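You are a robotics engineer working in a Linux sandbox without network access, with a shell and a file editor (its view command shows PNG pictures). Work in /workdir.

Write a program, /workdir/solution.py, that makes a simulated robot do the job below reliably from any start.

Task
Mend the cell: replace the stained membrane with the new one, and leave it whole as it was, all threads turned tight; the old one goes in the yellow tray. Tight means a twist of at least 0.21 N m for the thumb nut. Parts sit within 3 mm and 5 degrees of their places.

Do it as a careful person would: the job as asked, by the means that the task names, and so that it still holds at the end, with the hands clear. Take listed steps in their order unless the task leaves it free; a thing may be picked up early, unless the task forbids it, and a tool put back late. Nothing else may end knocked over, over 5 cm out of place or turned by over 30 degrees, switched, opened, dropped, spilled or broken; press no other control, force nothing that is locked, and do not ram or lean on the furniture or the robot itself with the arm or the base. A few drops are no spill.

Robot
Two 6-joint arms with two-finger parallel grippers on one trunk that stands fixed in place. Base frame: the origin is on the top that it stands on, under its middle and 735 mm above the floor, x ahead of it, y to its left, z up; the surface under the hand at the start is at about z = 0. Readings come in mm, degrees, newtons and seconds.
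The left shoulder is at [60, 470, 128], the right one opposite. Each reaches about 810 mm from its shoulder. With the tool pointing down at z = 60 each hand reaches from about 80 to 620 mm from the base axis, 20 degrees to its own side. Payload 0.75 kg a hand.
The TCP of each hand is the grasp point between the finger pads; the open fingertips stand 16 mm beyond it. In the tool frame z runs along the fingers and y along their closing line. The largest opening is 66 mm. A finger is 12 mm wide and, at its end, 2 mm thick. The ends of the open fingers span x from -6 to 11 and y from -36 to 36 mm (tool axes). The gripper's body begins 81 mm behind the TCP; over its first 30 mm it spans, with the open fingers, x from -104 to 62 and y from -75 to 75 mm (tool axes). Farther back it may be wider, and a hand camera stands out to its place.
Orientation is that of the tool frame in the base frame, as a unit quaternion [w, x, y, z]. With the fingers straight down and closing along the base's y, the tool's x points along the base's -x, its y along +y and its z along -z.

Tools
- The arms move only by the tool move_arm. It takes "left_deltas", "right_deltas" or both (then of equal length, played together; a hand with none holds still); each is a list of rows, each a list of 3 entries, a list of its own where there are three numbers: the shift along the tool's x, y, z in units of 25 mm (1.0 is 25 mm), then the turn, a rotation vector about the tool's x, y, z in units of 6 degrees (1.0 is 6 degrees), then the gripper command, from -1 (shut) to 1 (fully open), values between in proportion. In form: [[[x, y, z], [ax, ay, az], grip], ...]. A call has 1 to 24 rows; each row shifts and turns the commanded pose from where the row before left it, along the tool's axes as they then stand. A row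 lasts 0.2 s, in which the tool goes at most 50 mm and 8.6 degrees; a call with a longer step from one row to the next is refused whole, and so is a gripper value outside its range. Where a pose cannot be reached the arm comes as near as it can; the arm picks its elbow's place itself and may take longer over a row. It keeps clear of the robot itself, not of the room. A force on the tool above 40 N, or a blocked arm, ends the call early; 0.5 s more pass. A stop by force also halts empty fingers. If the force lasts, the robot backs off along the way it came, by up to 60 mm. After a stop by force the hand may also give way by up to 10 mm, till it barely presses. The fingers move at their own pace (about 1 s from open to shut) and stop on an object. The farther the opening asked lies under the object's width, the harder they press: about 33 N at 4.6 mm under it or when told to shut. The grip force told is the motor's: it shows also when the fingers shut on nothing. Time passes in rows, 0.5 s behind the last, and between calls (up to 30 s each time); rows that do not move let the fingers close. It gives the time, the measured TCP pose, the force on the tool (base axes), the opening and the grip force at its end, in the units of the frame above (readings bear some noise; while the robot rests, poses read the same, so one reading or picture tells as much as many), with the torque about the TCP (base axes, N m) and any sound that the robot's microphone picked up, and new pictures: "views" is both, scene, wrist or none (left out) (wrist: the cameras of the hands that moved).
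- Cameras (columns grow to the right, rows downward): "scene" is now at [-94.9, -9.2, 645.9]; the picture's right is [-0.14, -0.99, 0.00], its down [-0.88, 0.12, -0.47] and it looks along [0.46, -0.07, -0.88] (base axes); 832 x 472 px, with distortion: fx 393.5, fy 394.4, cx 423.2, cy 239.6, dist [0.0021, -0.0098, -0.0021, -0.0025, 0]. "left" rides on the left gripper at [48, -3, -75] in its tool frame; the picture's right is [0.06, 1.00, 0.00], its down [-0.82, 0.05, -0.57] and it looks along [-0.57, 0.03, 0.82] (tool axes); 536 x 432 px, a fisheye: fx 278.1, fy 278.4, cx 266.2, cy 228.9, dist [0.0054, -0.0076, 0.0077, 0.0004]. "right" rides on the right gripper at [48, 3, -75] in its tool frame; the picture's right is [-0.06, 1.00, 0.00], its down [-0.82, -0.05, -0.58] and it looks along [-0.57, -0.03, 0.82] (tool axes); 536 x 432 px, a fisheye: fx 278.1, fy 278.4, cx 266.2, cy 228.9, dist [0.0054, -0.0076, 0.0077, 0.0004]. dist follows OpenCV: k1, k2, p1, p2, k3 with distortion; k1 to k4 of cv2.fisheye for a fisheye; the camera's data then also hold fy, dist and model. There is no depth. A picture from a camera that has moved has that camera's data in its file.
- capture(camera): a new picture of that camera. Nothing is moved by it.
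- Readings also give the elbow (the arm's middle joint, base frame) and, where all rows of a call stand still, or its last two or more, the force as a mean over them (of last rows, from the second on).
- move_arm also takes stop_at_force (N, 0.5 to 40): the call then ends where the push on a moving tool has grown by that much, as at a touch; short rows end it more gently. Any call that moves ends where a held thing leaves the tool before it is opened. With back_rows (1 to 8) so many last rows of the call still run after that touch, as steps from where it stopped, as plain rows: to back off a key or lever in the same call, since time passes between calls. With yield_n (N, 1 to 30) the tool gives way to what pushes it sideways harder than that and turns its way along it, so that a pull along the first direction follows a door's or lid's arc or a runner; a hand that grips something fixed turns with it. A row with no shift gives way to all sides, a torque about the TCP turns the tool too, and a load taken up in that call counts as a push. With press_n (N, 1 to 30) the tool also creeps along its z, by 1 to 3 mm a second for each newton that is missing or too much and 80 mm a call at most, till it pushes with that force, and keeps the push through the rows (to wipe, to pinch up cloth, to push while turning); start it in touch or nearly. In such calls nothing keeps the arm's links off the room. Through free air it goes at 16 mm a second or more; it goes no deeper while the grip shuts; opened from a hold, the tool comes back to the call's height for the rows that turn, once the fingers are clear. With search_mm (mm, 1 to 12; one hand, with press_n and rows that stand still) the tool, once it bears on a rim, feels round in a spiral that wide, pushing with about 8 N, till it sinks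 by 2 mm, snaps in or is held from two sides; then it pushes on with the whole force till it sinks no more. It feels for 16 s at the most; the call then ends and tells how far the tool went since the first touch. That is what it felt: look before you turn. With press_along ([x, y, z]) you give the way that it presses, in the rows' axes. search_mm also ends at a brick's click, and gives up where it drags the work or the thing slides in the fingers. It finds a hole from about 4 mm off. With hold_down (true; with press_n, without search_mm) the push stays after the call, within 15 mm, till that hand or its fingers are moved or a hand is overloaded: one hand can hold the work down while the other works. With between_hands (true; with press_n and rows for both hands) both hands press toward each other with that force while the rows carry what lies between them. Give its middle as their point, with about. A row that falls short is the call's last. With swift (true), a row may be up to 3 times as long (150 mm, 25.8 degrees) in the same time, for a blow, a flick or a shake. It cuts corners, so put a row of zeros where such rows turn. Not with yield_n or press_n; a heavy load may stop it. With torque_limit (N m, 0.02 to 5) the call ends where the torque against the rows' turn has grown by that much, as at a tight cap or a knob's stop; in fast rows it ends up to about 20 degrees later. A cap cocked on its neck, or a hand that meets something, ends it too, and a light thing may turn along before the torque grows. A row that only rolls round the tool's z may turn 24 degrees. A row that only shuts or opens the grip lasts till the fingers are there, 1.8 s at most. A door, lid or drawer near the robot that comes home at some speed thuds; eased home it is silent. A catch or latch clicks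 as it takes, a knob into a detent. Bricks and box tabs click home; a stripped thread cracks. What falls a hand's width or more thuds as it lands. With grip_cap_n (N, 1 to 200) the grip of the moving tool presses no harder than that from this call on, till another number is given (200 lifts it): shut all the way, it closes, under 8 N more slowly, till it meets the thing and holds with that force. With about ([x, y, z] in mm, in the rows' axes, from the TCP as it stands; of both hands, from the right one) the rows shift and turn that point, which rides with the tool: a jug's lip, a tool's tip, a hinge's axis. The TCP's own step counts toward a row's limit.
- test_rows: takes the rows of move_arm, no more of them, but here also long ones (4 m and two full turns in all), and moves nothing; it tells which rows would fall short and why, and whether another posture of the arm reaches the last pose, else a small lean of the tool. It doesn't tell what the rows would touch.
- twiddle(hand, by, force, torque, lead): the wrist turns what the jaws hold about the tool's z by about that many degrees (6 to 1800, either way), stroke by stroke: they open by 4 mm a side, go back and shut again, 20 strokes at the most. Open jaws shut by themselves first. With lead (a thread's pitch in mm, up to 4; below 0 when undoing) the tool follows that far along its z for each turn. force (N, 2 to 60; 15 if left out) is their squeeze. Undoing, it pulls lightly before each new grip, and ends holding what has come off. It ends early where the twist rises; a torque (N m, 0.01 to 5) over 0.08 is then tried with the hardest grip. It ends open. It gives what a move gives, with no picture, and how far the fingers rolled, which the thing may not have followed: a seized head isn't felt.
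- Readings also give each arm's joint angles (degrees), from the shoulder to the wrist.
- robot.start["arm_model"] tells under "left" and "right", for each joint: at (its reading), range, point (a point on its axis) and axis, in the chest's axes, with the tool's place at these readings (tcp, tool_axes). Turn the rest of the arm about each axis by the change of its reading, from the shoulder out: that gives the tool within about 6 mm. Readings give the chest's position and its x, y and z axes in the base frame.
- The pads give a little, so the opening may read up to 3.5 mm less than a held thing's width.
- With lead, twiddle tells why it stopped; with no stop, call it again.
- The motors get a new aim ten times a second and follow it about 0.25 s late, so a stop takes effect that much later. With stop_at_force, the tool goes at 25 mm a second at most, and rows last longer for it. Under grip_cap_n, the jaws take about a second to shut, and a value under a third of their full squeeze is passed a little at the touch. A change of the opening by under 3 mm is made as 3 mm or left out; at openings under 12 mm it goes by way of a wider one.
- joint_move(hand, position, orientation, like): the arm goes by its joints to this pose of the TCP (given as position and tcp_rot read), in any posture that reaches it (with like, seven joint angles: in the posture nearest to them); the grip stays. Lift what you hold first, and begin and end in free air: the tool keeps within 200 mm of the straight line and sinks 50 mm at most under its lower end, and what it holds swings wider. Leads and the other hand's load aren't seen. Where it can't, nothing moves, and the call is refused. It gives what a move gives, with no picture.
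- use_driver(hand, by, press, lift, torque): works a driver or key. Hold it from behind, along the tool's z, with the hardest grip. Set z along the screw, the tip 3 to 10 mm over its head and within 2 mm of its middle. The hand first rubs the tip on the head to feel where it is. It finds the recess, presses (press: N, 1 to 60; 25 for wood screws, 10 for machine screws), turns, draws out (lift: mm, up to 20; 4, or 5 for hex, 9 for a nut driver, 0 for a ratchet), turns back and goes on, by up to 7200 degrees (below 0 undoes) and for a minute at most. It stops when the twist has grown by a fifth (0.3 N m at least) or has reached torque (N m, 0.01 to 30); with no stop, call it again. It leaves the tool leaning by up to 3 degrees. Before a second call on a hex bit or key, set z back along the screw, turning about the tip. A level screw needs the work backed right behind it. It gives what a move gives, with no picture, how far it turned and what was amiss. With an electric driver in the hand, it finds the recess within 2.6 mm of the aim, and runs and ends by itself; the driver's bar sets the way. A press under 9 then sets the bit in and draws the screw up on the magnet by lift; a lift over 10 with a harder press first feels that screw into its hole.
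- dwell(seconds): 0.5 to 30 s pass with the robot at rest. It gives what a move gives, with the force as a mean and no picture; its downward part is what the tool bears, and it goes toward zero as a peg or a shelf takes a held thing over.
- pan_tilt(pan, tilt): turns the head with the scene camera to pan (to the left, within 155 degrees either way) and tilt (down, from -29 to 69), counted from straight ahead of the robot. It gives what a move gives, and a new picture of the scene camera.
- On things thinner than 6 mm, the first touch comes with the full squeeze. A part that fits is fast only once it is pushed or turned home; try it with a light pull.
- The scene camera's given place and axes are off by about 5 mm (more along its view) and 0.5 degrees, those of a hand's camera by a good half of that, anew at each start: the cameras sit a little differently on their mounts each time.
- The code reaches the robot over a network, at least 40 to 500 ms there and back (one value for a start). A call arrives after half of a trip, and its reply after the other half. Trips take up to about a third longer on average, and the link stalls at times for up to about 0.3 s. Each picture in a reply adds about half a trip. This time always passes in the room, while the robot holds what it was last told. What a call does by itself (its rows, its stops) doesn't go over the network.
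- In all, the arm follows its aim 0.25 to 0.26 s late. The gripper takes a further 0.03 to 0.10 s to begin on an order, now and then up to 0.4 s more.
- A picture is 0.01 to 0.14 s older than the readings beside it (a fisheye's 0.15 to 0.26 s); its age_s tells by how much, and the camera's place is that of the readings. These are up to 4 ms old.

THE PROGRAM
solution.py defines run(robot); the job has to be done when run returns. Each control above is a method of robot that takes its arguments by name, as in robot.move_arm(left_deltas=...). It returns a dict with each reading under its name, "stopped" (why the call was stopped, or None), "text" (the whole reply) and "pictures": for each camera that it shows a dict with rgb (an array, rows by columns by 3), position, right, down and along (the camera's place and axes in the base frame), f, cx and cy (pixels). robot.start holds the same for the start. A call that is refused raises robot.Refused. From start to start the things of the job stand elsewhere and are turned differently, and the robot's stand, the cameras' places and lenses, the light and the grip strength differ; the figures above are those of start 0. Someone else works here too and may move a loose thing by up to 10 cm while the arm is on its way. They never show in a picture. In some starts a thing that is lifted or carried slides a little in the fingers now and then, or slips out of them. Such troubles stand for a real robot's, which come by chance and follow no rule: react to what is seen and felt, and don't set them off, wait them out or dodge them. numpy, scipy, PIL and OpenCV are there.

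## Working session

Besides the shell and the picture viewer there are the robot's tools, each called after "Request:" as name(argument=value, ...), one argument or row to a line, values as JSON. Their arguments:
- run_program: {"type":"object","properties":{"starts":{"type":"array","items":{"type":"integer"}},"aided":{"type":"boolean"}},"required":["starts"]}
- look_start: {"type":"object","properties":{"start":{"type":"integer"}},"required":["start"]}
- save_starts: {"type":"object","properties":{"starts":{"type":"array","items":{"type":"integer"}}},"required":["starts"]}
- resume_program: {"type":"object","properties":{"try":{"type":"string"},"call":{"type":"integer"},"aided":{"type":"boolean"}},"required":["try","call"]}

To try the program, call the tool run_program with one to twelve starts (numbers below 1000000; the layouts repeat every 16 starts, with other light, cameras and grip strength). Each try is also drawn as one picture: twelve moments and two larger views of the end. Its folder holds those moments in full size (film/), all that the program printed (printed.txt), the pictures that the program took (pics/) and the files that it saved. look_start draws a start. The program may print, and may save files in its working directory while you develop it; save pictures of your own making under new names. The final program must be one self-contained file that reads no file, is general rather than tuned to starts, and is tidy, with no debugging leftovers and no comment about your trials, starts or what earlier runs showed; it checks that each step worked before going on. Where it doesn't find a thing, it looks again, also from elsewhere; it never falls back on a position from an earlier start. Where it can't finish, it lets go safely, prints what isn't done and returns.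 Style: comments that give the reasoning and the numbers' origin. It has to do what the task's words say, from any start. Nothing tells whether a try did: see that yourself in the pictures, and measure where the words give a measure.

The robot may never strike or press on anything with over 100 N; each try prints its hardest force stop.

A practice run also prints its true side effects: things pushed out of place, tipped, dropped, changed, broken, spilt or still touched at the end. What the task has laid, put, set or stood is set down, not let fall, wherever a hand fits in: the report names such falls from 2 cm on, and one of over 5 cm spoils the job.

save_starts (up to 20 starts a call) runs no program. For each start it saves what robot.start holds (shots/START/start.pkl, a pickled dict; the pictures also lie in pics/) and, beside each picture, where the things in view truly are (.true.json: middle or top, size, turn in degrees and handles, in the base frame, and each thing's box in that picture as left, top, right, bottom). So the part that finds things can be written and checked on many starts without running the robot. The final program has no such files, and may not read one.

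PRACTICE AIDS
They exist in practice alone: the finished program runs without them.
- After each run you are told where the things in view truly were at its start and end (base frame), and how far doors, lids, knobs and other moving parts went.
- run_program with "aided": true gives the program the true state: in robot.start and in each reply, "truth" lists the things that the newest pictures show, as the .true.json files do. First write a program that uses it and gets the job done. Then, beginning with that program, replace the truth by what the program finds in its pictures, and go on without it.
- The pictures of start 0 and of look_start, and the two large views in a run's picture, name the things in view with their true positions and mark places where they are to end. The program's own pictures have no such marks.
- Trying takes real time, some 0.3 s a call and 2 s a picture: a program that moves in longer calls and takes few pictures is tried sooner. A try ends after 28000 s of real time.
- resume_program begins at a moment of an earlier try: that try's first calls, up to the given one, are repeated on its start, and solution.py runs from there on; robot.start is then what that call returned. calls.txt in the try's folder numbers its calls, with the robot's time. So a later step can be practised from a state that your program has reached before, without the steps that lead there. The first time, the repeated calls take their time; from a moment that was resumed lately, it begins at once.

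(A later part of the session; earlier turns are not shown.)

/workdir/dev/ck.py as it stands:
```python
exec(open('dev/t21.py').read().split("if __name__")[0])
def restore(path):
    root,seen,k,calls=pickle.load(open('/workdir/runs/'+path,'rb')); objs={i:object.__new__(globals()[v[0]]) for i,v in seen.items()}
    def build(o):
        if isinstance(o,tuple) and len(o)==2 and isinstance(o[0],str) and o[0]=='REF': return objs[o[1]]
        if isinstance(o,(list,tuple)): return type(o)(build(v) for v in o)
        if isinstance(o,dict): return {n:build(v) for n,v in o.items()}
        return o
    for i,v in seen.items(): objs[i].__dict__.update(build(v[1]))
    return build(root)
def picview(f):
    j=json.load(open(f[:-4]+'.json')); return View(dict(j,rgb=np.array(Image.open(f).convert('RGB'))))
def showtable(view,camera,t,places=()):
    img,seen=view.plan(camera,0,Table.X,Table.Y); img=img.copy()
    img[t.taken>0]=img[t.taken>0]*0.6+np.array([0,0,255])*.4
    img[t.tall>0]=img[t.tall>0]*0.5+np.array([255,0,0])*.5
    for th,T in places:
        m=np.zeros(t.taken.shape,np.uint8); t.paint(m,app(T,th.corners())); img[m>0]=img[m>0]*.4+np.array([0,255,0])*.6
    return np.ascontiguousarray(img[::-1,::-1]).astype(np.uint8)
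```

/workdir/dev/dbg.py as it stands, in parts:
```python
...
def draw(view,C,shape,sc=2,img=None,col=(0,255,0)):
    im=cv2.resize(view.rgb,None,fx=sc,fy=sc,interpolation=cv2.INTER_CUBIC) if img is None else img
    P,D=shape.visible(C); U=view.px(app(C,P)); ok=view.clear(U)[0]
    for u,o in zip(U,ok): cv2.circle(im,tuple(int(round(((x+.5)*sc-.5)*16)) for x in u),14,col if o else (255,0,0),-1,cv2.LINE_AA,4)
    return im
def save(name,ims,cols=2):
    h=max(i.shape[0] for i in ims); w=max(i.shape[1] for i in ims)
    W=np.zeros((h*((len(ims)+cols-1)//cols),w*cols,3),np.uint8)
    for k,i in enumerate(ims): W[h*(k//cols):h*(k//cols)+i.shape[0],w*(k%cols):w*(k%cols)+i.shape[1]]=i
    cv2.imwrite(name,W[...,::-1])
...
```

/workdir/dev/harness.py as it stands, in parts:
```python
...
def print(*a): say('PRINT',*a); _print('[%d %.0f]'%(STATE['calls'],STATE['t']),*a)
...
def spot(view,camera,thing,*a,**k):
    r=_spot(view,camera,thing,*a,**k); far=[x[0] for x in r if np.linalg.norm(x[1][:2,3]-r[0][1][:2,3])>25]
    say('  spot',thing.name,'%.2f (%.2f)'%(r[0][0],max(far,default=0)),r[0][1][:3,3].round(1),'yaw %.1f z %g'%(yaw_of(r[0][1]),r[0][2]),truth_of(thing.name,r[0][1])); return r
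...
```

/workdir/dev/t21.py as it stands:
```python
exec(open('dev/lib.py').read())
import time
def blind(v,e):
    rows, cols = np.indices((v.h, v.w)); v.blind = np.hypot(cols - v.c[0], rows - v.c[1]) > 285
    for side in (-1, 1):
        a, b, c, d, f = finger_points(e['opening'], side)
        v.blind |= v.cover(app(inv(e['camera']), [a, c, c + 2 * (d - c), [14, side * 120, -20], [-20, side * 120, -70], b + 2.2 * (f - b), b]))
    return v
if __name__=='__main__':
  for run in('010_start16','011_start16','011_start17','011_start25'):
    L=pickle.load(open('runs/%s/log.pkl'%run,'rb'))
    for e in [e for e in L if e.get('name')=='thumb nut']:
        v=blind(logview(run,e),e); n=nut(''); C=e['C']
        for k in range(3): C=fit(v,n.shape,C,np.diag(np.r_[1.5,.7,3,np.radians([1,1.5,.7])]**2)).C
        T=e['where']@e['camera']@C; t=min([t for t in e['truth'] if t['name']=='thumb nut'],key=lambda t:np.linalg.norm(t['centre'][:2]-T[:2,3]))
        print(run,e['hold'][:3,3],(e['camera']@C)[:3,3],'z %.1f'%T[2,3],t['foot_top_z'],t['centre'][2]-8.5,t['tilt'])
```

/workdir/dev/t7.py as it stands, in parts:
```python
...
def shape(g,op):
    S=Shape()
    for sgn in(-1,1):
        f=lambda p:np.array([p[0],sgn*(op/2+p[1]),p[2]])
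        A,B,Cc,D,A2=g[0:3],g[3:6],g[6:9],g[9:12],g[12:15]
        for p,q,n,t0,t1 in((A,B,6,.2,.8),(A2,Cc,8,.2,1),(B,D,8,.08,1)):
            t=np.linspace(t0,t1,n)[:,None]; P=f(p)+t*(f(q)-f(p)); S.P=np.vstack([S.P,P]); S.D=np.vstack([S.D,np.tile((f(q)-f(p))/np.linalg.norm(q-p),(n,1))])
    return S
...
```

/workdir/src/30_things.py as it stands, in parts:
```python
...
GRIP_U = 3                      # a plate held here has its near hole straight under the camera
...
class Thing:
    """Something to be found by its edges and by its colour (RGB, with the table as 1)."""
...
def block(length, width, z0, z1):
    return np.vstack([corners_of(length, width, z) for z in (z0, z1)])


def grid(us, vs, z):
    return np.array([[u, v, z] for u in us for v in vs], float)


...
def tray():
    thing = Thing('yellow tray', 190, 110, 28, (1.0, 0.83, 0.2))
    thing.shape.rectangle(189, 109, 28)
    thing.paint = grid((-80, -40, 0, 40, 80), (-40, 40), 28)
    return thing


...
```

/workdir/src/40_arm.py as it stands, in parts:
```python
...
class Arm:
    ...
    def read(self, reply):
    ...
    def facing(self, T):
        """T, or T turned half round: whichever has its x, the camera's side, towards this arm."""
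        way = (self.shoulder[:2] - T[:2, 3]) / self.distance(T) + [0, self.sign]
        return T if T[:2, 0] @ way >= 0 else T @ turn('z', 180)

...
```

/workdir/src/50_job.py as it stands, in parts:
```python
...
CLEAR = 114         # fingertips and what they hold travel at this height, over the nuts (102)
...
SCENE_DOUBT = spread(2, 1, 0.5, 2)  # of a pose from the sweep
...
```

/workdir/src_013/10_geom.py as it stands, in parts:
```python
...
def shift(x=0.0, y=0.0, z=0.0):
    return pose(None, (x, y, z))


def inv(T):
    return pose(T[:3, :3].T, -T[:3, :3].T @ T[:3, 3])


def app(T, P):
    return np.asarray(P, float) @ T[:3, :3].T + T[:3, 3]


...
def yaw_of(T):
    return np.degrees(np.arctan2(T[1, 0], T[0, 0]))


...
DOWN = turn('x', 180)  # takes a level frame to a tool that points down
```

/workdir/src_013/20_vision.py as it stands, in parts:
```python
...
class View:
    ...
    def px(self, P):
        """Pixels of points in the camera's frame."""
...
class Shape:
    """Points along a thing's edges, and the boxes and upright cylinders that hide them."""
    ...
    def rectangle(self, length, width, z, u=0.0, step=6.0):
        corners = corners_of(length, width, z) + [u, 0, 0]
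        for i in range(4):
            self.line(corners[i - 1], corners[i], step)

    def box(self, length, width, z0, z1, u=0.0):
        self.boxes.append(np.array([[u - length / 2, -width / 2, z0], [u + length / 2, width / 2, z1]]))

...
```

```bash
cd /workdir; for p in "3 405 425" "7 248 300" "13 222 245"; do set -- $p; echo "== start $1"; awk -v a=$2 -v b=$3 '{n=substr($1,2)+0; if(n>=a&&n<=b)print}' runs/015_start$1/log.txt | cut -c1-175; done
```

```text
== start 3
[407 950]   settle True 2 err [-0.  -0.6  0. ] [-0.2  0.1 -0.1] trim [-5.7 -2.4  2.8] [-0.5  1.2  0.1]
[408 952]   jaws 0 -> 53.2 32.6 at [ 78.4 155.8  29.6] F [-0.8  3.  -0.9] Mz 0.0
[410 954]   measure cover block OK q 0.77 m 0.00 [ 0.4 -0.2 -0.2] [-0.1 -0.1 -0.1] at [ 79.  152.1  45.1] true [75.0, 154.0] z45.0 yaw -90.0 tilt 0
[411 958] STOPPED stopped in row 6 (left hand): the held thing left the tool; the commanded pose is now the measured one
[411 958] PRINT Trouble while trying to put on the cover block: stopped in row 6 (left hand): the held thing left the tool; the commanded pose is now the measured one.
[411 958] RECOVER after 
[412 959]   jaws 0 -> 0.0 25.0 at [126.  133.4 142.3] F [ 0.1 -0.3  0.8] Mz 0.04
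[415 962]   spot cover block 0.60 (0.25) [ 80.  151.9   9.4] yaw 90.9 z 0 true [76.0, 155.0] z8.0 yaw -89.0 tilt 0
[415 962]   lay cover block [ 80.  151.9   9.4] yaw 91 tilt 2 flat True 8.0 true [76.0, 155.0] z8.0 yaw -89.0 tilt 0
[417 974]   spot cover block 0.58 (0.04) [ 80.6 152.5   8.2] yaw 91.4 z 8 true [76.0, 155.0] z8.0 yaw -89.0 tilt 0
[417 974]   look thing OK q 0.81 n 90 chi 0 [0.  0.1 0.2] [-0.  0.  0.] [ 80.6 152.6   8.2]
[419 980]   look thing OK q 0.84 n 90 chi 0 [ 0.1 -0.3 -0.1] [ 0.  -0.1  0. ] [ 80.8 152.7   7.9]
[421 983]   look thing OK q 0.81 n 90 chi 0 [ 0.4 -0.2 -0.1] [ 0.  -0.2 -0. ] [ 81.  153.1   7.9]
[424 992]   settle True 2 err [ 0.6  1.4 -0.4] [ 0.3 -0.1  0.2] trim [-1.2 -1.1  0.6] [-0.3  0.2 -0.1]
[425 994]   jaws 0 -> 53.5 32.9 at [ 80.1 155.4  30.3] F [-0.1  2.7  0.1] Mz -0.01
== start 7
[248 533]   look cell OK q 0.70 n 219 chi 3 [0.  0.2 0.5] [ 0.  0. -0.] [261.6  31.9   0.3]
[253 548]   settle True 4 err [0.2 0.  0.6] [ 0.3  0.1 -0.3] trim [-0.5 -1.5  2.9] [0.5 0.1 0.5]
[254 550]   jaws 0 -> 46.8 33.2 at [262.   28.2  58.2] F [-1.9 -5.1 -0.1] Mz 0.03
[255 553] STOPPED stopped in row 9 (right hand): the held thing left the tool; the commanded pose is now the measured one
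[255 553] PRINT Trouble while trying to lay the stained membrane in the tray: stopped in row 9 (right hand): the held thing left the tool; the commanded pose is now the measur
[255 553] RECOVER after 
[256 554]   jaws 0 -> 0.0 24.7 at [261.2  27.8  96.9] F [-3.1 -5.9 -1.6] Mz 0.0
[260 564]   spot stained membrane 0.62 (0.16) [261.3  32.5  43. ] yaw 90.5 z 40 true [260.0, 35.0] z42.0 yaw -90.0 tilt 0
[260 564]   lay stained membrane [261.3  32.5  43. ] yaw 90 tilt 1 flat True 42.0 true [260.0, 35.0] z42.0 yaw -90.0 tilt 0
[263 585]   look cell OK q 0.74 n 228 chi 2 [-0.2  0.1  0.2] [-0.   0.1  0. ] [261.7  31.8   0.2]
[265 587]   look cell OK q 0.66 n 226 chi 1 [ 0.  -0.   0.1] [ 0.1  0.  -0. ] [261.8  32.    0.1]
[270 603]   settle True 4 err [ 0.6 -0.4  0.2] [-0.2 -0.  -0.1] trim [0.9 0.5 0.9] [ 0.3 -0.  -0.1]
[271 605]   jaws 0 -> 46.8 32.5 at [261.3  28.5  59.1] F [-4.1 -8.1  0.7] Mz -0.03
[273 609]   measure stained membrane OK q 0.80 m 0.00 [0.8 0.1 1.7] [ 0.1 -0.5 -0.2] at [261.3  31.5 116.7] true [260.0, 35.0] z115.0 yaw -90.0 tilt 0
[275 613]   spot yellow tray 0.29 (0.21) [ 179.5 -202.    -0.7] yaw 89.8 z 0 true [180.0, -200.0] z0.0 yaw -90.0 tilt 0
[277 616]   measure stained membrane OK q 0.79 m 0.00 [-0.   0.1 -0.3] [-0.1  0.4  0.1] at [ 178.5 -204.1   36.7] true [175.0, -199.0] z34.0 yaw -90.0 tilt 1
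[279 622]   settle True 1 err [ 1.1 -0.  -1.2] [-0.7 -0.  -0.2] trim [0.9 0.5 0.9] [ 0.3 -0.  -0.1]
[283 635]   lower 4 [-5.1  1.3  3.3] [0.4 2.2 0.1] F [-1.8 -2.7 16.7]
[283 635] PRINT Trouble while trying to lay the stained membrane in the tray: the stained membrane does not come to rest at its place.
[283 635] RECOVER after 
[284 636]   jaws 0 -> 46.8 33.0 at [ 180.6 -200.    22.9] F [-1.5 -2.8 16.2] Mz -0.01
[287 642]   spot yellow tray 0.28 (0.00) [ 176.5 -202.    -0.6] yaw 87.0 z 0 true [181.0, -199.0] z0.0 yaw -90.0 tilt 0
[289 644]   measure stained membrane OK q 0.81 m 0.00 [ 0.   0.  -0.1] [-0.1 -0.9  0. ] at [ 177.1 -204.5   37.5] true [173.0, -200.0] z35.0 yaw -93.0 tilt 1
[291 650]   settle True 1 err [ 0.2 -0.  -0.9] [-0.7  0.1 -0. ] trim [0.9 0.5 0.9] [ 0.3 -0.  -0.1]
[295 663]   lower 4 [-6.   1.3  3.1] [ 0.3  2.  -0.1] F [-1.9 -3.6 18.7]
[297 666]   jaws 58 -> 57.7 0.1 at [ 178.2 -198.4   23. ] F [0.  0.9 0.4] Mz 0.02
[299 668]   look thing OK q 0.83 n 128 chi 1 [-1.1 -1.4  1. ] [ 0.   0.2 -0.1] [ 176.7 -195.6    4.2]
[299 668] STEP 8 put on the new membrane
== start 13
[222 490]   look cell OK q 0.73 n 217 chi 14 [-0.2  1.   0.2] [0.2 0.1 0.1] [312.3 -16.9   0.2]
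[225 499]   settle True 2 err [ 0.1 -0.3  0.2] [-0.1  0.1  0.1] trim [-1.  -1.8  2.2] [ 0.6 -0.  -0. ]
[226 501]   jaws 0 -> 48.9 32.6 at [312.7 -19.4  64.9] F [-0.6  0.6 -0.4] Mz -0.03
[227 504] STOPPED stopped in row 7 (right hand): the held thing left the tool; the commanded pose is now the measured one
[227 504] PRINT Trouble while trying to take off the seal frame: stopped in row 7 (right hand): the held thing left the tool; the commanded pose is now the measured one.
[227 504] RECOVER after 
[228 505]   jaws 0 -> 0.0 23.8 at [312.8 -19.9  93.5] F [-0.3 -0.2 -0.2] Mz -0.03
[231 509]   spot seal frame 0.72 (0.31) [313.1 -17.7  48.3] yaw 90.0 z 40 true [310.0, -16.0] z48.0 yaw -90.0 tilt 0
[231 509]   lay seal frame [313.1 -17.7  48.3] yaw 90 tilt 0 flat True 48.0 true [310.0, -16.0] z48.0 yaw -90.0 tilt 0
[233 523]   look cell OK q 0.73 n 229 chi 3 [0.1 0.2 0. ] [0.  0.1 0.1] [313.  -16.6   0. ]
[235 526]   look cell OK q 0.71 n 230 chi 4 [-0.3  0.3 -0.2] [0.1 0.1 0.1] [312.8 -16.9  -0.2]
[239 538]   settle True 3 err [-0.3  0.1 -0.5] [ 0.1  0.1 -0.1] trim [0.4 0.5 2.2] [ 0.3 -0.1  0. ]
[240 541]   jaws 0 -> 48.9 33.3 at [313.3 -19.6  65.6] F [4.  6.8 2.2] Mz 0.03
[242 544]   measure seal frame OK q 0.80 m 0.00 [0.8 0.1 0.3] [-0.8 -0.2  0.1] at [312.7 -17.3 114.1] true [309.0, -16.0] z113.0 yaw -90.0 tilt 0
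[244 548]   measure seal frame OK q 0.80 m 0.00 [0. 0. 0.] [ 0.  -0.1  0. ] at [251.3  12.  114.8] true [248.0, 13.0] z114.0 yaw -89.0 tilt 0
[244 548]   spot feed spacer 0.74 (0.27) [161.9 -13.   24.4] yaw 90.1 z 24 true [159.0, -11.0] z24.0 yaw -90.0 tilt 0
[244 548]   look thing OK q 0.84 n 127 chi 0 [-0.   0.1  0.2] [ 0.   0.1 -0.1] [161.7 -13.1  24.2]
```

```bash
cd /workdir; for s in 0 2 3 5 6 7 8 10 11 12 13 14; do echo "== $s"; sed -n '/STEP 7/,/STEP 8/p' runs/015_start$s/log.txt | grep -A5 "spot yellow" | grep -E "spot yellow|lower|measure" | cut -c1-150; done; grep -h "lower" runs/015_start*/log.txt | awk '{print $NF}' | tr -d ']' | sort -n | awk '{printf "%s ",$1}'
```

```text
== 0
[244 548]   spot yellow tray 0.37 (0.21) [ 208.4 -298.6   -0.1] yaw 89.6 z 0 true [230.0, -300.0] z0.0 yaw -90.0 tilt 0
[246 551]   measure stained membrane OK q 0.85 m 0.00 [ 0.   0.1 -0.2] [-0.1  0.3  0. ] at [ 206.7 -302.5   37.9] true [210.0, -302.0] z36.0 yaw -90.0
[252 570]   lower 3 [-1.8  1.7  1.6] [ 0.5  0.4 -0. ] F [-5.8 -5.4 22.1]
== 2
[246 584]   spot yellow tray 0.46 (0.24) [ 208.3 -297.7   -0. ] yaw 90.5 z 0 true [230.0, -300.0] z0.0 yaw -90.0 tilt 0
[248 588]   measure stained membrane OK q 0.88 m 0.00 [-0.   0.1 -0.2] [-0.1  0.4  0. ] at [ 207.9 -298.7   41.7] true [210.0, -299.0] z39.0 yaw -89.0
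[254 608]   lower 2 [-3.2  1.9  1.4] [ 0.6  0.9 -0.1] F [-3.5 -0.4 11.4]
== 3
[285 646]   spot yellow tray 0.28 (0.19) [ 180.6 -140.7   -1. ] yaw 90.0 z 0 true [180.0, -150.0] z0.0 yaw -90.0 tilt 0
[287 649]   measure stained membrane OK q 0.85 m 0.00 [-0.   0.  -0.3] [ 0.2  0.2 -0. ] at [ 179.2 -145.5   29.9] true [174.0, -140.0] z28.0 yaw -89.0
[293 668]   lower 2 [-1.6 -0.   1.1] [ 0.1  0.4 -0. ] F [1.4 3.  1.4]
== 5
[253 555]   spot yellow tray 0.31 (0.00) [ 182.1 -245.     0.5] yaw 90.8 z 0 true [180.0, -250.0] z0.0 yaw -90.0 tilt 0
[255 558]   measure stained membrane OK q 0.85 m 0.00 [-0.1  0.1 -0.4] [0.1 0.5 0.1] at [ 179.9 -245.9   41.4] true [181.0, -243.0] z39.0 yaw -89.0 ti
[259 570]   lower 1 [-0.6 -0.4  0. ] [-0.1  0.3  0.2] F [1.6 0.  0.1]
== 6
[297 601]   spot yellow tray 0.29 (0.17) [ 231.2 -197.4   -0.8] yaw 91.5 z 0 true [230.0, -200.0] z0.0 yaw -90.0 tilt 0
[299 603]   measure stained membrane OK q 0.82 m 0.00 [ 0.   0.1 -0.4] [0.  0.6 0.1] at [ 225.6 -200.6   32.7] true [223.0, -199.0] z31.0 yaw -88.0 ti
[304 617]   lower 2 [-2.7  0.8  1. ] [ 0.1  0.7 -0.2] F [-1.5 -1.2  4.3]
== 7
[275 613]   spot yellow tray 0.29 (0.21) [ 179.5 -202.    -0.7] yaw 89.8 z 0 true [180.0, -200.0] z0.0 yaw -90.0 tilt 0
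[277 616]   measure stained membrane OK q 0.79 m 0.00 [-0.   0.1 -0.3] [-0.1  0.4  0.1] at [ 178.5 -204.1   36.7] true [175.0, -199.0] z34.0 yaw -90.0
[283 635]   lower 4 [-5.1  1.3  3.3] [0.4 2.2 0.1] F [-1.8 -2.7 16.7]
[287 642]   spot yellow tray 0.28 (0.00) [ 176.5 -202.    -0.6] yaw 87.0 z 0 true [181.0, -199.0] z0.0 yaw -90.0 tilt 0
[289 644]   measure stained membrane OK q 0.81 m 0.00 [ 0.   0.  -0.1] [-0.1 -0.9  0. ] at [ 177.1 -204.5   37.5] true [173.0, -200.0] z35.0 yaw -93.0
[295 663]   lower 4 [-6.   1.3  3.1] [ 0.3  2.  -0.1] F [-1.9 -3.6 18.7]
== 8
[283 597]   spot yellow tray 0.35 (0.20) [ 227.  -200.4   -0.2] yaw 90.4 z 0 true [230.0, -200.0] z0.0 yaw -90.0 tilt 0
[285 600]   measure stained membrane OK q 0.84 m 0.00 [ 0.   0.1 -0.2] [0.3 0.5 0.1] at [ 226.4 -203.    38.1] true [233.0, -202.0] z36.0 yaw -89.0 ti
[290 614]   lower 3 [-2.4  0.6  1.8] [-0.   0.9 -0.2] F [1.2 1.1 8.9]
== 10
[246 508]   spot yellow tray 0.37 (0.17) [ 223.1 -299.7    0. ] yaw 89.8 z 0 true [230.0, -300.0] z0.0 yaw -90.0 tilt 0
[248 510]   measure stained membrane OK q 0.86 m 0.00 [-0.1  0.1 -0.3] [0.1 0.4 0. ] at [ 221.2 -300.    41. ] true [218.0, -296.0] z40.0 yaw -90.0 ti
[253 525]   lower 2 [-2.3  0.6  0.7] [0.3 0.4 0.1] F [1.  2.8 3.2]
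== 11
[276 578]   spot yellow tray 0.26 (0.24) [ 173.2 -192.5   -0.3] yaw 97.1 z 0 true [180.0, -200.0] z0.0 yaw -90.0 tilt 0
[278 580]   measure stained membrane OK q 0.86 m 0.00 [-0.1  0.1 -0.4] [0.5 0.4 0. ] at [ 171.4 -193.1   41.6] true [172.0, -194.0] z39.0 yaw -83.0 ti
[284 598]   lower 3 [-3.4  0.9  2. ] [ 0.4  1.  -0.3] F [ 0.  -0.3  9.5]
== 12
[293 610]   spot yellow tray 0.43 (0.24) [ 240.8 -135.6    0.5] yaw 89.8 z 0 true [230.0, -150.0] z0.0 yaw -90.0 tilt 0
[295 613]   measure stained membrane OK q 0.82 m 0.00 [ 0.   0.  -0.1] [-0.1 -0.  -0.1] at [ 239.3 -137.8   34.8] true [243.0, -142.0] z34.0 yaw -94.0
[299 624]   lower 2 [ 0.1 -0.6  0.2] [-0.2  0.7 -0.3] F [-2.  -3.2 -0.4]
== 13
[269 612]   spot yellow tray 0.41 (0.24) [ 231.5 -248.7   -0.9] yaw 90.5 z 0 true [230.0, -250.0] z0.0 yaw -90.0 tilt 0
[271 615]   measure stained membrane OK q 0.86 m 0.00 [ 0.1  0.2 -2.8] [ 0.2 -1.5 -0.2] at [ 231.  -251.    37.4] true [230.0, -249.0] z35.0 yaw -90.0
[275 627]   lower 1 [ 0.5 -0.1  0.2] [-0.   0.   0.1] F [ 0.  -0.6 -1.2]
== 14
[299 627]   spot yellow tray 0.34 (0.00) [ 212.3 -200.    -0.5] yaw 89.6 z 0 true [230.0, -200.0] z0.0 yaw -90.0 tilt 0
[301 629]   measure stained membrane OK q 0.88 m 0.00 [ 0.   0.1 -0.2] [0.  0.2 0. ] at [ 210.6 -202.    37.8] true [210.0, -200.0] z37.0 yaw -90.0 ti
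[306 644]   lower 2 [-2.4  1.2  0.2] [ 0.2  0.4 -0.2] F [0.3 1.  2.9]
-3.4 -2.7 -2.5 -2.4 -2.4 -2.3 -2.2 -2.1 -1.8 -1.8 -1.6 -1.5 -1.5 -1.4 -1.3 -1.3 -1.3 -1.3 -1.2 -1.2 -1.2 -1.2 -1.1 -1.1 -0.9 -0.9 -0.9 -0.8 -0.8 -0.7 -0.7 -0.6 -0.6 -0.5 -0.5 -0.4 -0.4 -0.4 -0.3 -0.3 -0.3 -0.2 -0.2 -0.2 -0.1 -0.1 -0.1             0.1 0.1 0.1 0.2 0.2 0.3 0.3 0.3 0.4 0.4 0.5 0.5 0.6 0.6 0.7 0.7 0.7 0.8 0.8 0.9 0.9 1.1 1.1 1.2 1.2 1.3 1.4 1.4 1.4 1.5 1.6 1.8 1.9 1.9 2.1 2.2 2.2 2.4 2.4 2.4 2.5 2.6 2.6 2.6 2.7 2.7 2.8 2.9 3.2 3.4 3.4 3.4 3.6 3.7 3.8 3.8 4.1 4.2 4.2 4.3 4.4 4.4 4.5 4.8 5.4 5.8 6.3 6.5 6.5 6.6 6.6 6.7 6.7 7.1 7.5 7.8 7.9 8.6 8.9 9.5 9.5 10.1 11.4 13.3 14.4 16.7 17.6 18.6 18.7 22.1 
```

```bash
cd /workdir; for p in "6 366 396" "6 462 520" "12 158 176"; do set -- $p; echo "== start $1"; awk -v a=$2 -v b=$3 '{n=substr($1,2)+0; if(n>=a&&n<=b)print}' runs/015_start$1/log.txt | cut -c1-165; done
```

```text
== start 6
[367 756]   lower 2 [-0.5 -0.2  1.4] [-0.   0.2 -0. ] F [ 1.4 -0.6  1.5]
[369 758]   jaws 60 -> 59.8 0.0 at [313.5  38.3  66.9] F [-3.6  6.4 -2.5] Mz 0.0
[371 760]   look thing OK q 0.75 n 122 chi 5 [ 1.7 -0.4  0.6] [ 0.1  0.  -0. ] [314.   36.   48.5]
[371 760] STEP 10 put on the feed spacer
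[373 764]   spot feed spacer 0.73 (0.03) [143.  125.2  25.3] yaw 91.6 z 24 true [139.0, 125.0] z24.0 yaw -89.0 tilt 0
[373 764]   look thing OK q 0.87 n 122 chi 3 [-0.  -0.   0.8] [0. 0. 0.] [143.  125.3  24.7]
[375 771]   look thing OK q 0.86 n 122 chi 4 [0.2 0.1 0.8] [-0.  -0.2 -0.1] [142.9 125.5  24.8]
[377 773]   look thing OK q 0.88 n 122 chi 2 [0.2 0.5 0.5] [ 0.  -0.4 -0.1] [142.5 125.7  24.4]
[380 781]   settle True 2 err [-0.5 -0.6  0.6] [-0.2 -0.   0. ] trim [-0.2  2.9 -0.8] [-0.   0.5 -0.2]
[381 782]   jaws 0 -> 53.3 33.4 at [142.9 128.8  40.4] F [ 1.3 -5.7 -0.1] Mz -0.01
[381 782] PRINT Trouble while trying to put on the feed spacer: the fingers have missed the feed spacer.
[381 782] RECOVER after 
[382 784]   jaws 65.3 -> 65.3 0.0 at [143.  129.9  40.6] F [-0.2  0.6 -1.3] Mz -0.05
[385 788]   spot feed spacer 0.58 (0.36) [143.  125.4  24.8] yaw 91.3 z 24 true [139.0, 125.0] z24.0 yaw -89.0 tilt 0
[385 788]   look thing OK q 0.83 n 122 chi 1 [-0.  -0.   0.5] [ 0. -0.  0.] [143.  125.4  24.4]
[387 795]   look thing OK q 0.85 n 122 chi 2 [-0.3  0.1  0.5] [-0.  -0.3 -0.1] [143.  125.1  24.4]
[389 797]   look thing OK q 0.88 n 122 chi 1 [0.3 0.8 0.3] [ 0.  -0.3 -0.1] [142.3 125.3  24.3]
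[392 805]   settle True 2 err [-0.8  1.7 -0. ] [ 0.3  0.1 -0. ] trim [ 0.5  1.  -0.1] [-0.3  0.4 -0.4]
[393 806]   jaws 0 -> 50.8 32.8 at [142.8 126.9  41.1] F [ 1.4 -5.6  2.1] Mz -0.01
[395 808]   measure feed spacer OK q 0.81 m 0.00 [ 0.4 -0.   0.2] [ 0.6 -0.7 -0.1] at [143.4 124.3  62. ] true [140.0, 124.0] z61.0 yaw -89.0 tilt 0
== start 6
[465 970]   settle True 3 err [-0.3 -0.7 -0.3] [-0.2  0.2  0. ] trim [ 1.6  2.4 -2.4] [ 0.1  0.4 -0.2]
[466 971]   jaws 0 -> 55.4 33.2 at [145.2 130.6  17.6] F [-0.1  0.4 -0.1] Mz -0.01
[468 973]   measure clamp plate OK q 0.75 m 0.00 [ 0.2  0.  -0.4] [ 0.3  0.3 -0.2] at [145.5 128.2  35.9] true [142.0, 128.0] z36.0 yaw -90.0 tilt 0
[470 977]   measure clamp plate OK q 0.76 m 0.00 [ 0.1 -0.1  0. ] [ 0.2  0.  -0. ] at [313.6  37.7 114.8] true [310.0, 39.0] z113.0 yaw -90.0 tilt 1
[473 987]   settle False 3 err [ 1.1 -1.   2.4] [-0.5 -0.1  0.1] trim [3.3 1.1 4.2] [-0.8 -0.3 -0.1]
[474 987]   measure clamp plate OK q 0.77 m 0.00 [-0.  -0.1 -0.2] [ 0.1 -0.   0.1] at [312.7  35.3  99.9] true [309.0, 36.0] z98.0 yaw -90.0 tilt 1
[474 987]   look cell OK q 0.53 n 20 chi 3 [1.  0.4 0.2] [-0.  0.  0.] [313.4  35.1   0.2]
[476 994]   settle True 2 err [ 0.2 -0.4  0. ] [-0.2 -0.   0.1] trim [3.3 1.9 4.8] [-0.5 -0.3 -0.1]
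[477 997]     play 12 held [ 0.3 -0.9 94.7] [-0.1  0.1 -0.1] F [ 4.2 -7.1 -1.5] M [ 0.02 -0.04  0.06]
[478 1000]     play 12 held [-0.1 -0.2 91.2] [-0.   0.2 -0.1] F [ 2.2 -5.7 -1.7] M [ 0.05 -0.01  0.05]
[479 1003]     play 12 held [ 0.1 -0.  89.9] [-0.  -0.1  0.2] F [ 4.  -7.2 -1.3] M [0.09 0.04 0.03]
[479 1003]   shake 88.5 [0. 0.]
[480 1006]     play 12 held [-0.1  0.5 85.8] [-0.   0.2  0.1] F [ 4.5 -7.3 -2.1] M [0.06 0.08 0.02]
[481 1009]     play 12 held [ 0.2  0.6 83.3] [-0.   0.1  0. ] F [ 2.8 -4.2 -0.8] M [ 0.05  0.09 -0.02]
[482 1012]     play 12 held [-0.1  0.2 81.4] [-0.  -0.1 -0. ] F [ 0.2 -1.4 -2.4] M [0.01 0.02 0.01]
[483 1015]     play 12 held [-0.1  0.2 81.1] [-0.  -0.1 -0.1] F [-2.6  3.8 -3.7] M [-0.14 -0.04  0.05]
[484 1018]     play 12 held [-0.1  0.5 80.3] [-0.  -0.1  0. ] F [-1.3  0.8 -2.3] M [-0.09 -0.02  0.08]
[485 1021]     play 12 held [-0.1  0.  79.9] [ 0.1 -0.2 -0.1] F [ 2.1 -4.8 -1.3] M [ 0.11 -0.03  0.06]
[486 1024]     play 12 held [ 0.   0.2 79.6] [-0.   0.2 -0.1] F [  6.4 -12.6  -0.9] M [0.16 0.03 0.05]
[487 1027]     play 12 held [ 0.1 -0.4 80.2] [ 0.1 -0.3  0.2] F [-4.1  4.9 -5.5] M [-0.1  -0.09  0.01]
[488 1030]     play 12 held [-0.3  0.3 79.6] [-0.   0.1 -0.2] F [ 1.9 -3.7 -3.2] M [ 0.05 -0.01 -0.01]
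[489 1033]     play 12 held [-0.3  0.4 79.9] [-0.2  0.4  0.1] F [  5.7 -10.7  -0.3] M [0.12 0.06 0.01]
[490 1036]     play 12 held [-0.2 -0.4 79.5] [ 0.1 -0.3 -0.1] F [-3.4  4.8 -5.2] M [-0.15 -0.13  0.02]
[490 1036]   shake 77.0 None
[490 1036] PRINT Trouble while trying to put on the clamp plate: the clamp plate sticks on the studs.
[490 1036] RECOVER after 
[491 1037]   jaws 0 -> 55.4 32.8 at [313.3  37.2  97.8] F [-3.5  4.9 -4.6] Mz -0.01
[494 1040]   measure clamp plate OK q 0.80 m 0.00 [-0.   0.1  0.2] [-0.1  0.1 -0.1] at [313.8  34.4 116. ] true [310.0, 35.0] z115.0 yaw -90.0 tilt 1
[497 1050]   settle True 3 err [-0.4 -0.3 -0.2] [ 0. -0. -0.] trim [4.3 1.3 0.9] [-0.7 -0.1 -0. ]
[498 1050]   measure clamp plate OK q 0.75 m 0.00 [ 0.1 -0.1 -0.1] [-0.1  0.1  0.1] at [314.2  34.5 102.6] true [310.0, 35.0] z101.0 yaw -90.0 tilt 0
[498 1050]   look cell FAIL q 0.30 n 20 chi 2 [0.7 0.4 0.1] [-0.  0.  0.] 
[500 1057]   settle True 2 err [-0.1  0.1  0. ] [ 0.2 -0.   0.1] trim [4.5 0.4 0.6] [-0.8 -0.3 -0.3]
[501 1060]     play 12 held [-1.9 -1.  95.4] [-0.3  0.7 -0.1] F [ 3.  -5.8  1.9] M [-0.1   0.12 -0.09]
[502 1063]     play 12 held [ 0.8 -0.1 91.4] [-0.1  0.1 -0.1] F [ 0.5 -0.9  0.2] M [0.07 0.12 0.01]
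[503 1066]     play 12 held [ 0.4  0.2 85.8] [ 0.2 -0.3  0.1] F [ 2.1 -4.7 -1.9] M [ 0.09  0.08 -0.02]
[503 1066]   shake 88.5 [0. 0.]
[504 1069]     play 12 held [-1.1 -0.9 83.4] [-0.3  0.4 -0. ] F [-1.7  2.3  0.6] M [-0.19 -0.13  0.01]
[505 1072]     play 12 held [-1.1 -0.9 83.4] [-0.3  0.5 -0. ] F [ 1.6 -3.1  3. ] M [ 0.17  0.01 -0.03]
[506 1075]     play 12 held [ 0.4  0.7 78. ] [ 0.2 -0.3  0.1] F [ 3.2 -3.7 -0.4] M [ 0.05  0.15 -0.06]
[506 1075]   shake 77.0 [0. 0.]
[508 1081]   lower 2 [-0.8  0.3  0.1] [-0.1  0.1 -0.1] F [ 2.8 -5.9  2.6]
[510 1082]   jaws 66 -> 66.0 0.2 at [313.   36.3  95.5] F [-0.9  3.1 -1.8] Mz -0.07
[512 1085]   look thing OK q 0.70 n 90 chi 2 [ 0.7  0.3 -0.3] [0.1 0.3 0. ] [313.4  34.8  76.7]
[512 1085] STEP 13 screw on the first thumb nut
[514 1088]   spot first thumb nut 0.78 (0.09) [232.2 158.9   0.3] yaw -0.0 z 0 true [229.0, 159.0] z0.0 yaw -170.0 tilt 0
[514 1088]   look thing OK q 0.88 n 51 chi 0 [ 0.4 -0.   0. ] [0.  0.1 0. ] [232.4 159.3   0. ]
[516 1092]   look thing OK q 0.84 n 50 chi 0 [-0.5  0.8  0. ] [ 0.  -0.1  0. ] [231.5 159.1   0. ]
[518 1094]   look thing OK q 0.79 n 50 chi 1 [ 0.4  0.5 -0.1] [ 0.1 -0.2 -0. ] [231.2 159.6  -0.1]
== start 12
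[159 322]   measure clamp plate OK q 0.80 m 0.00 [ 0.1  0.  -0.4] [-0.4  0.6 -0.2] at [322.3 276.3  34.7] true [311.0, 272.0] z32.0 yaw -90.0 tilt 1
[162 330]   settle True 2 err [-1.4  0.7 -0. ] [0.4 0.3 0.2] trim [-0.3 -1.9  1.9] [-0.6 -0.4  0.1]
[166 342]   lower 4 [-1.9 -2.8  3.4] [-0.9  0.8 -0.3] F [-2.9  2.4 17.6]
[166 342] PRINT Trouble while trying to take off the clamp plate: the clamp plate does not come to rest at its place.
[166 342] RECOVER after 
[167 344]   jaws 0 -> 55.5 33.6 at [326.5 276.   19.9] F [-2.9  2.8 16.7] Mz -0.03
[169 348]   room pile [322. 276.] 90
[171 351]   measure clamp plate OK q 0.82 m 0.00 [ 0.  -0.  -0.1] [ 0.  0. -0.] at [320.6 279.4  31.5] true [309.0, 274.0] z29.0 yaw -90.0 tilt 1
[173 356]   settle True 1 err [-0.9  1.1 -0.7] [0.4 0.4 0.3] trim [-0.3 -1.9  1.9] [-0.6 -0.4  0.1]
```

```bash
cd /workdir; cp -r src src_015; cat > dev/t31.py <<'E'
exec(open('dev/ck.py').read())
import re
def tray2():
    thing = Thing('yellow tray', 190, 110, 28, (1.0, 0.83, 0.2))
    thing.shape.box(189,109,0,28)
    for z in (0,28): thing.shape.rectangle(189, 109, z)
    thing.paint = grid((-80, -40, 0, 40, 80), (-40, 40), 28)
    return thing
ims=[]
for s in (0,2,3,5,6,7,8,10,11,12,13,14):
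    job=restore('015_start%d/ck_7.pkl'%s)
    fs=sorted(glob.glob('runs/015_start%d/pics/*_scene.png'%s))
    true=[float(x) for x in re.findall(r'spot yellow.*true \[(.*?), (.*?)\]',open('runs/015_start%d/log.txt'%s).read())[0]]
    out=[]
    for f in (fs[4],fs[-1] if s!=0 else fs[-2]):
        v=picview(f); cam=job.scene_fix@v.T
        for t in (job.tray,tray2()):
            r=spot(v,cam,t,[0],job.tray.T[:2,3],130,SCENE_DOUBT)
            far=max([x[0] for x in r if np.linalg.norm(x[1][:2,3]-r[0][1][:2,3])>10],default=0)
            out.append('%.2f(%.2f) %s %.0f'%(r[0][0],far,(r[0][1][:2,3]-true).round(0),yaw_of(r[0][1])%180))
    im=draw(v,inv(cam)@r[0][1],t.shape,3); c=v.px(app(inv(cam),r[0][1][:3,3]))*3
    ims.append(im[int(c[1])-170:int(c[1])+130,int(c[0])-220:int(c[0])+220])
    print(s,(job.tray.T[:2,3]-true).round(0),' | '.join(out))
save('pics/m.png',ims,4)
E
python3 dev/t31.py
```

```text
0 [-3.  1.] 0.67(0.59) [-3.  1.] 90 | 0.54(0.45) [-1.  0.] 90 | 0.37(0.35) [-22.   1.] 90 | 0.38(0.29) [-18.   0.] 92
2 [-4.  2.] 0.67(0.53) [-4.  2.] 90 | 0.53(0.46) [-4.  1.] 90 | 0.46(0.37) [-22.   2.] 90 | 0.35(0.30) [-21.   2.] 90
3 [-0. -1.] 0.60(0.59) [-0. -1.] 90 | 0.50(0.49) [-15.  -2.] 90 | 0.28(0.27) [1. 9.] 90 | 0.29(0.26) [ 3. -4.] 91
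5 [2. 2.] 0.70(0.61) [2. 2.] 91 | 0.57(0.47) [3. 1.] 91 | 0.31(0.30) [2. 5.] 91 | 0.28(0.26) [4. 6.] 92
6 [-1.  2.] 0.71(0.56) [-1.  2.] 90 | 0.55(0.46) [-0.  1.] 90 | 0.29(0.26) [1. 3.] 92 | 0.27(0.23) [3. 1.] 91
7 [-0. -2.] 0.74(0.60) [-0. -2.] 90 | 0.60(0.46) [ 1. -2.] 90 | 0.28(0.26) [-4. -2.] 87 | 0.25(0.24) [7. 1.] 96
8 [-2. -1.] 0.68(0.55) [-2. -1.] 90 | 0.55(0.41) [-2. -1.] 90 | 0.35(0.33) [-3. -0.] 90 | 0.28(0.27) [-0. -1.] 91
10 [4. 0.] 0.71(0.57) [4. 0.] 90 | 0.52(0.43) [ 5. -1.] 90 | 0.57(0.46) [4. 1.] 90 | 0.47(0.39) [ 5. -0.] 90
11 [0. 3.] 0.71(0.63) [-0.  5.] 90 | 0.55(0.54) [1. 3.] 90 | 0.26(0.24) [-7.  7.] 97 | 0.23(0.21) [-7.  6.] 97
12 [11.  3.] 0.67(0.62) [11.  3.] 90 | 0.57(0.53) [12.  2.] 90 | 0.43(0.43) [11. 14.] 90 | 0.40(0.36) [13.  3.] 91
13 [2. 1.] 0.69(0.53) [1. 1.] 90 | 0.54(0.41) [2. 0.] 90 | 0.55(0.48) [7. 3.] 90 | 0.43(0.34) [8. 2.] 90
14 [1. 0.] 0.66(0.56) [1. 0.] 90 | 0.54(0.44) [ 2. -1.] 90 | 0.34(0.30) [-18.   0.] 90 | 0.30(0.24) [-17.  -1.] 90
```

View /workdir/pics/m.png

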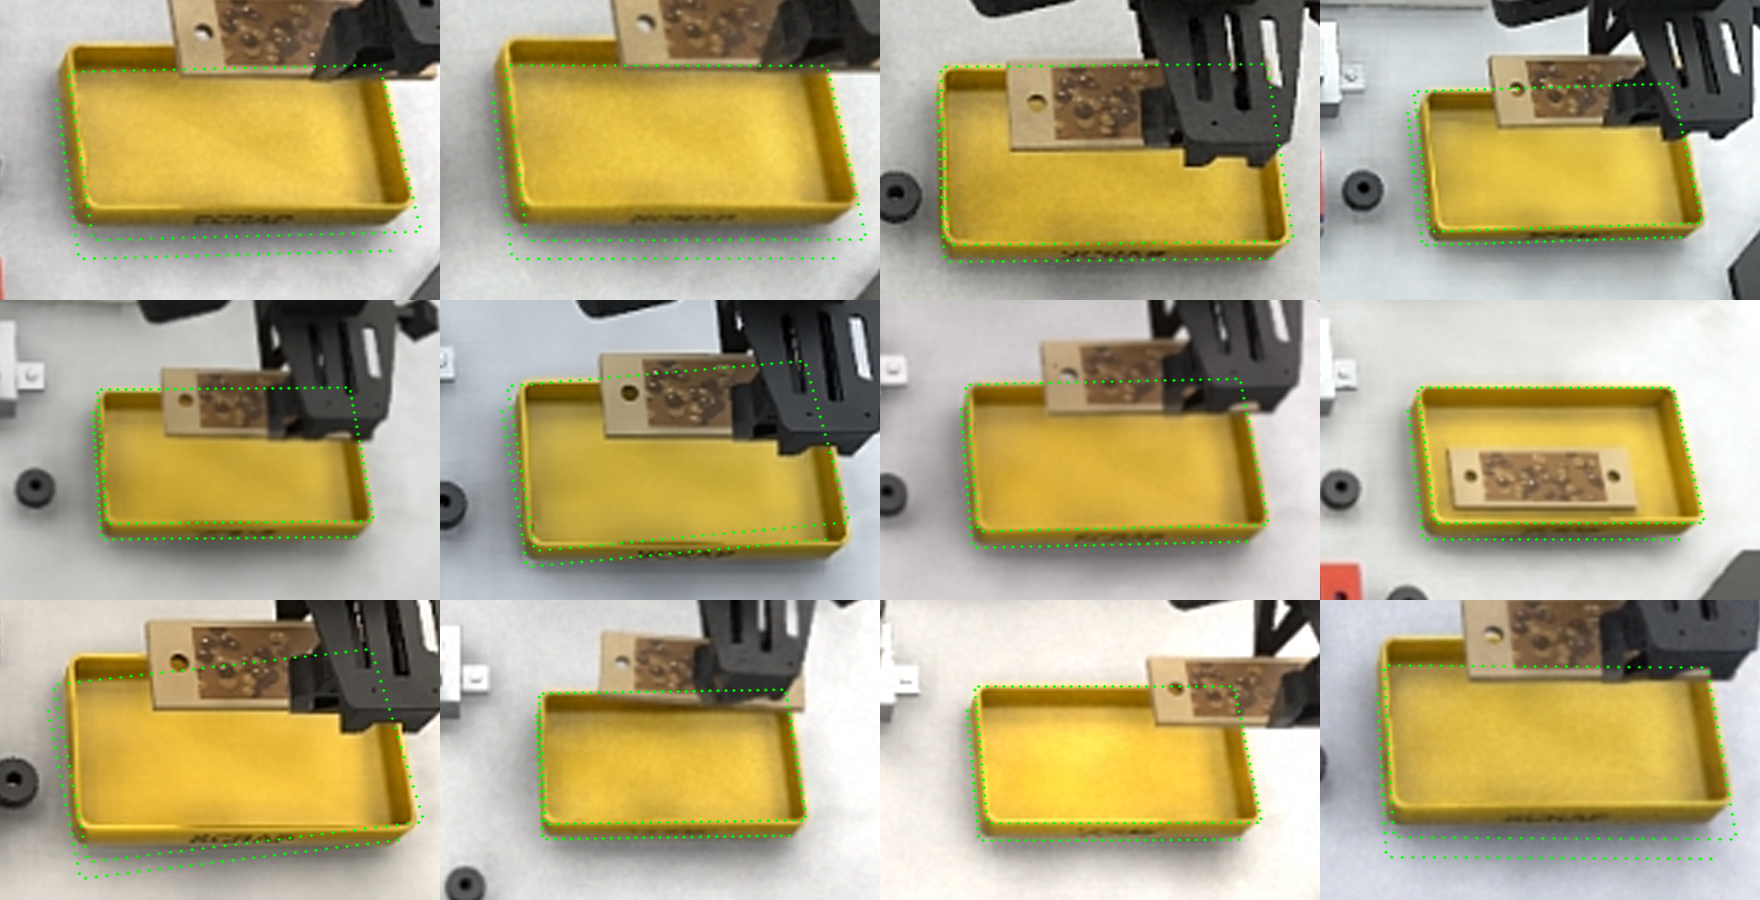

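```bash
cd /workdir; cat > dev/t31.py <<'E'
exec(open('dev/ck.py').read())
import re
def tray2():
    thing = Thing('yellow tray', 190, 110, 28, (1.0, 0.83, 0.2))
    thing.shape.rectangle(189, 109, 28)
    rim=Shape(); rim.rectangle(182,102,28,step=30); rim.rectangle(180,100,2,step=30)
    thing.paint = rim.P
    return thing
def hull(view,P):
    m=np.zeros((view.h,view.w),np.uint8); cv2.fillConvexPoly(m,cv2.convexHull(np.rint(view.px(P)).astype(np.int32)),1); return m>0
ims=[]
for s in (0,2,3,5,6,7,8,10,11,12,13,14):
    job=restore('015_start%d/ck_7.pkl'%s)
    fs=sorted(glob.glob('runs/015_start%d/pics/*_scene.png'%s))
    true=[float(x) for x in re.findall(r'spot yellow.*true \[(.*?), (.*?)\]',open('runs/015_start%d/log.txt'%s).read())[0]]
    out=[]
    for f,mask in ((fs[4],0),(fs[-1] if s!=0 else fs[-2],0),(fs[-1] if s!=0 else fs[-2],1)):
        v=picview(f); cam=job.scene_fix@v.T
        if mask:
            W=job.arms[1].facing(job.tray.T)@shift(GRIP_U,0,CLEAR+17)@DOWN
            for B in (block(210,160,-200,-75),block(150,70,5,25),block(50,100,-80,15)): v.blind|=hull(v,app(inv(cam)@W,B))
        for t in (tray2(),):
            r=spot(v,cam,t,[0],job.tray.T[:2,3],130,SCENE_DOUBT)
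            far=max([x[0] for x in r if np.linalg.norm(x[1][:2,3]-r[0][1][:2,3])>10],default=0)
            out.append('%.2f(%.2f) %s %.0f'%(r[0][0],far,(r[0][1][:2,3]-true).round(0),yaw_of(r[0][1])%180))
    im=draw(v,inv(cam)@r[0][1],t.shape,3); c=v.px(app(inv(cam),r[0][1][:3,3]))*3
    for u in v.px(app(inv(cam)@r[0][1],t.paint)): cv2.circle(im,(int(u[0]*3+1.5),int(u[1]*3+1.5)),2,(0,0,255),-1)
    ims.append(im[int(c[1])-170:int(c[1])+130,int(c[0])-220:int(c[0])+220])
    print(s,(job.tray.T[:2,3]-true).round(0),' | '.join(out))
save('pics/m.png',ims,4)
E
python3 dev/t31.py
```

```text
0 [-3.  1.] 0.46(0.30) [-3.  1.] 90 | 0.26(0.19) [-3.  1.] 90 | 0.41(0.22) [-2.  1.] 90
2 [-4.  2.] 0.47(0.30) [-3.  1.] 90 | 0.23(0.19) [-8.  2.] 87 | 0.33(0.29) [-8.  1.] 87
3 [-0. -1.] 0.39(0.30) [-0. -1.] 90 | 0.21(0.14) [-3. -2.] 87 | 0.40(0.36) [ 2. -1.] 91
5 [2. 2.] 0.52(0.35) [2. 2.] 91 | 0.24(0.20) [2. 5.] 91 | 0.34(0.22) [-2.  2.] 88
6 [-1.  2.] 0.55(0.38) [-1.  2.] 90 | 0.23(0.20) [-4.  1.] 87 | 0.37(0.32) [-5.  1.] 86
7 [-0. -2.] 0.47(0.33) [-0. -2.] 90 | 0.22(0.16) [-2.  0.] 94 | 0.39(0.37) [-3. -1.] 87
8 [-2. -1.] 0.52(0.36) [-3. -1.] 90 | 0.32(0.22) [-4. -0.] 90 | 0.47(0.26) [-2. -1.] 91
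10 [4. 0.] 0.50(0.32) [4. 0.] 90 | 0.50(0.33) [5. 1.] 90 | 0.37(0.27) [3. 0.] 89
11 [0. 3.] 0.43(0.33) [-0.  5.] 90 | 0.21(0.16) [-1.  5.] 91 | 0.40(0.36) [-3.  2.] 87
12 [11.  3.] 0.55(0.41) [11.  3.] 90 | 0.33(0.21) [11.  4.] 90 | 0.42(0.38) [ 50. -38.] 179
13 [2. 1.] 0.48(0.31) [1. 1.] 90 | 0.39(0.26) [7. 3.] 90 | 0.34(0.33) [13.  5.] 95
14 [1. 0.] 0.48(0.31) [1. 0.] 90 | 0.24(0.21) [1. 2.] 90 | 0.42(0.37) [1. 0.] 90
```

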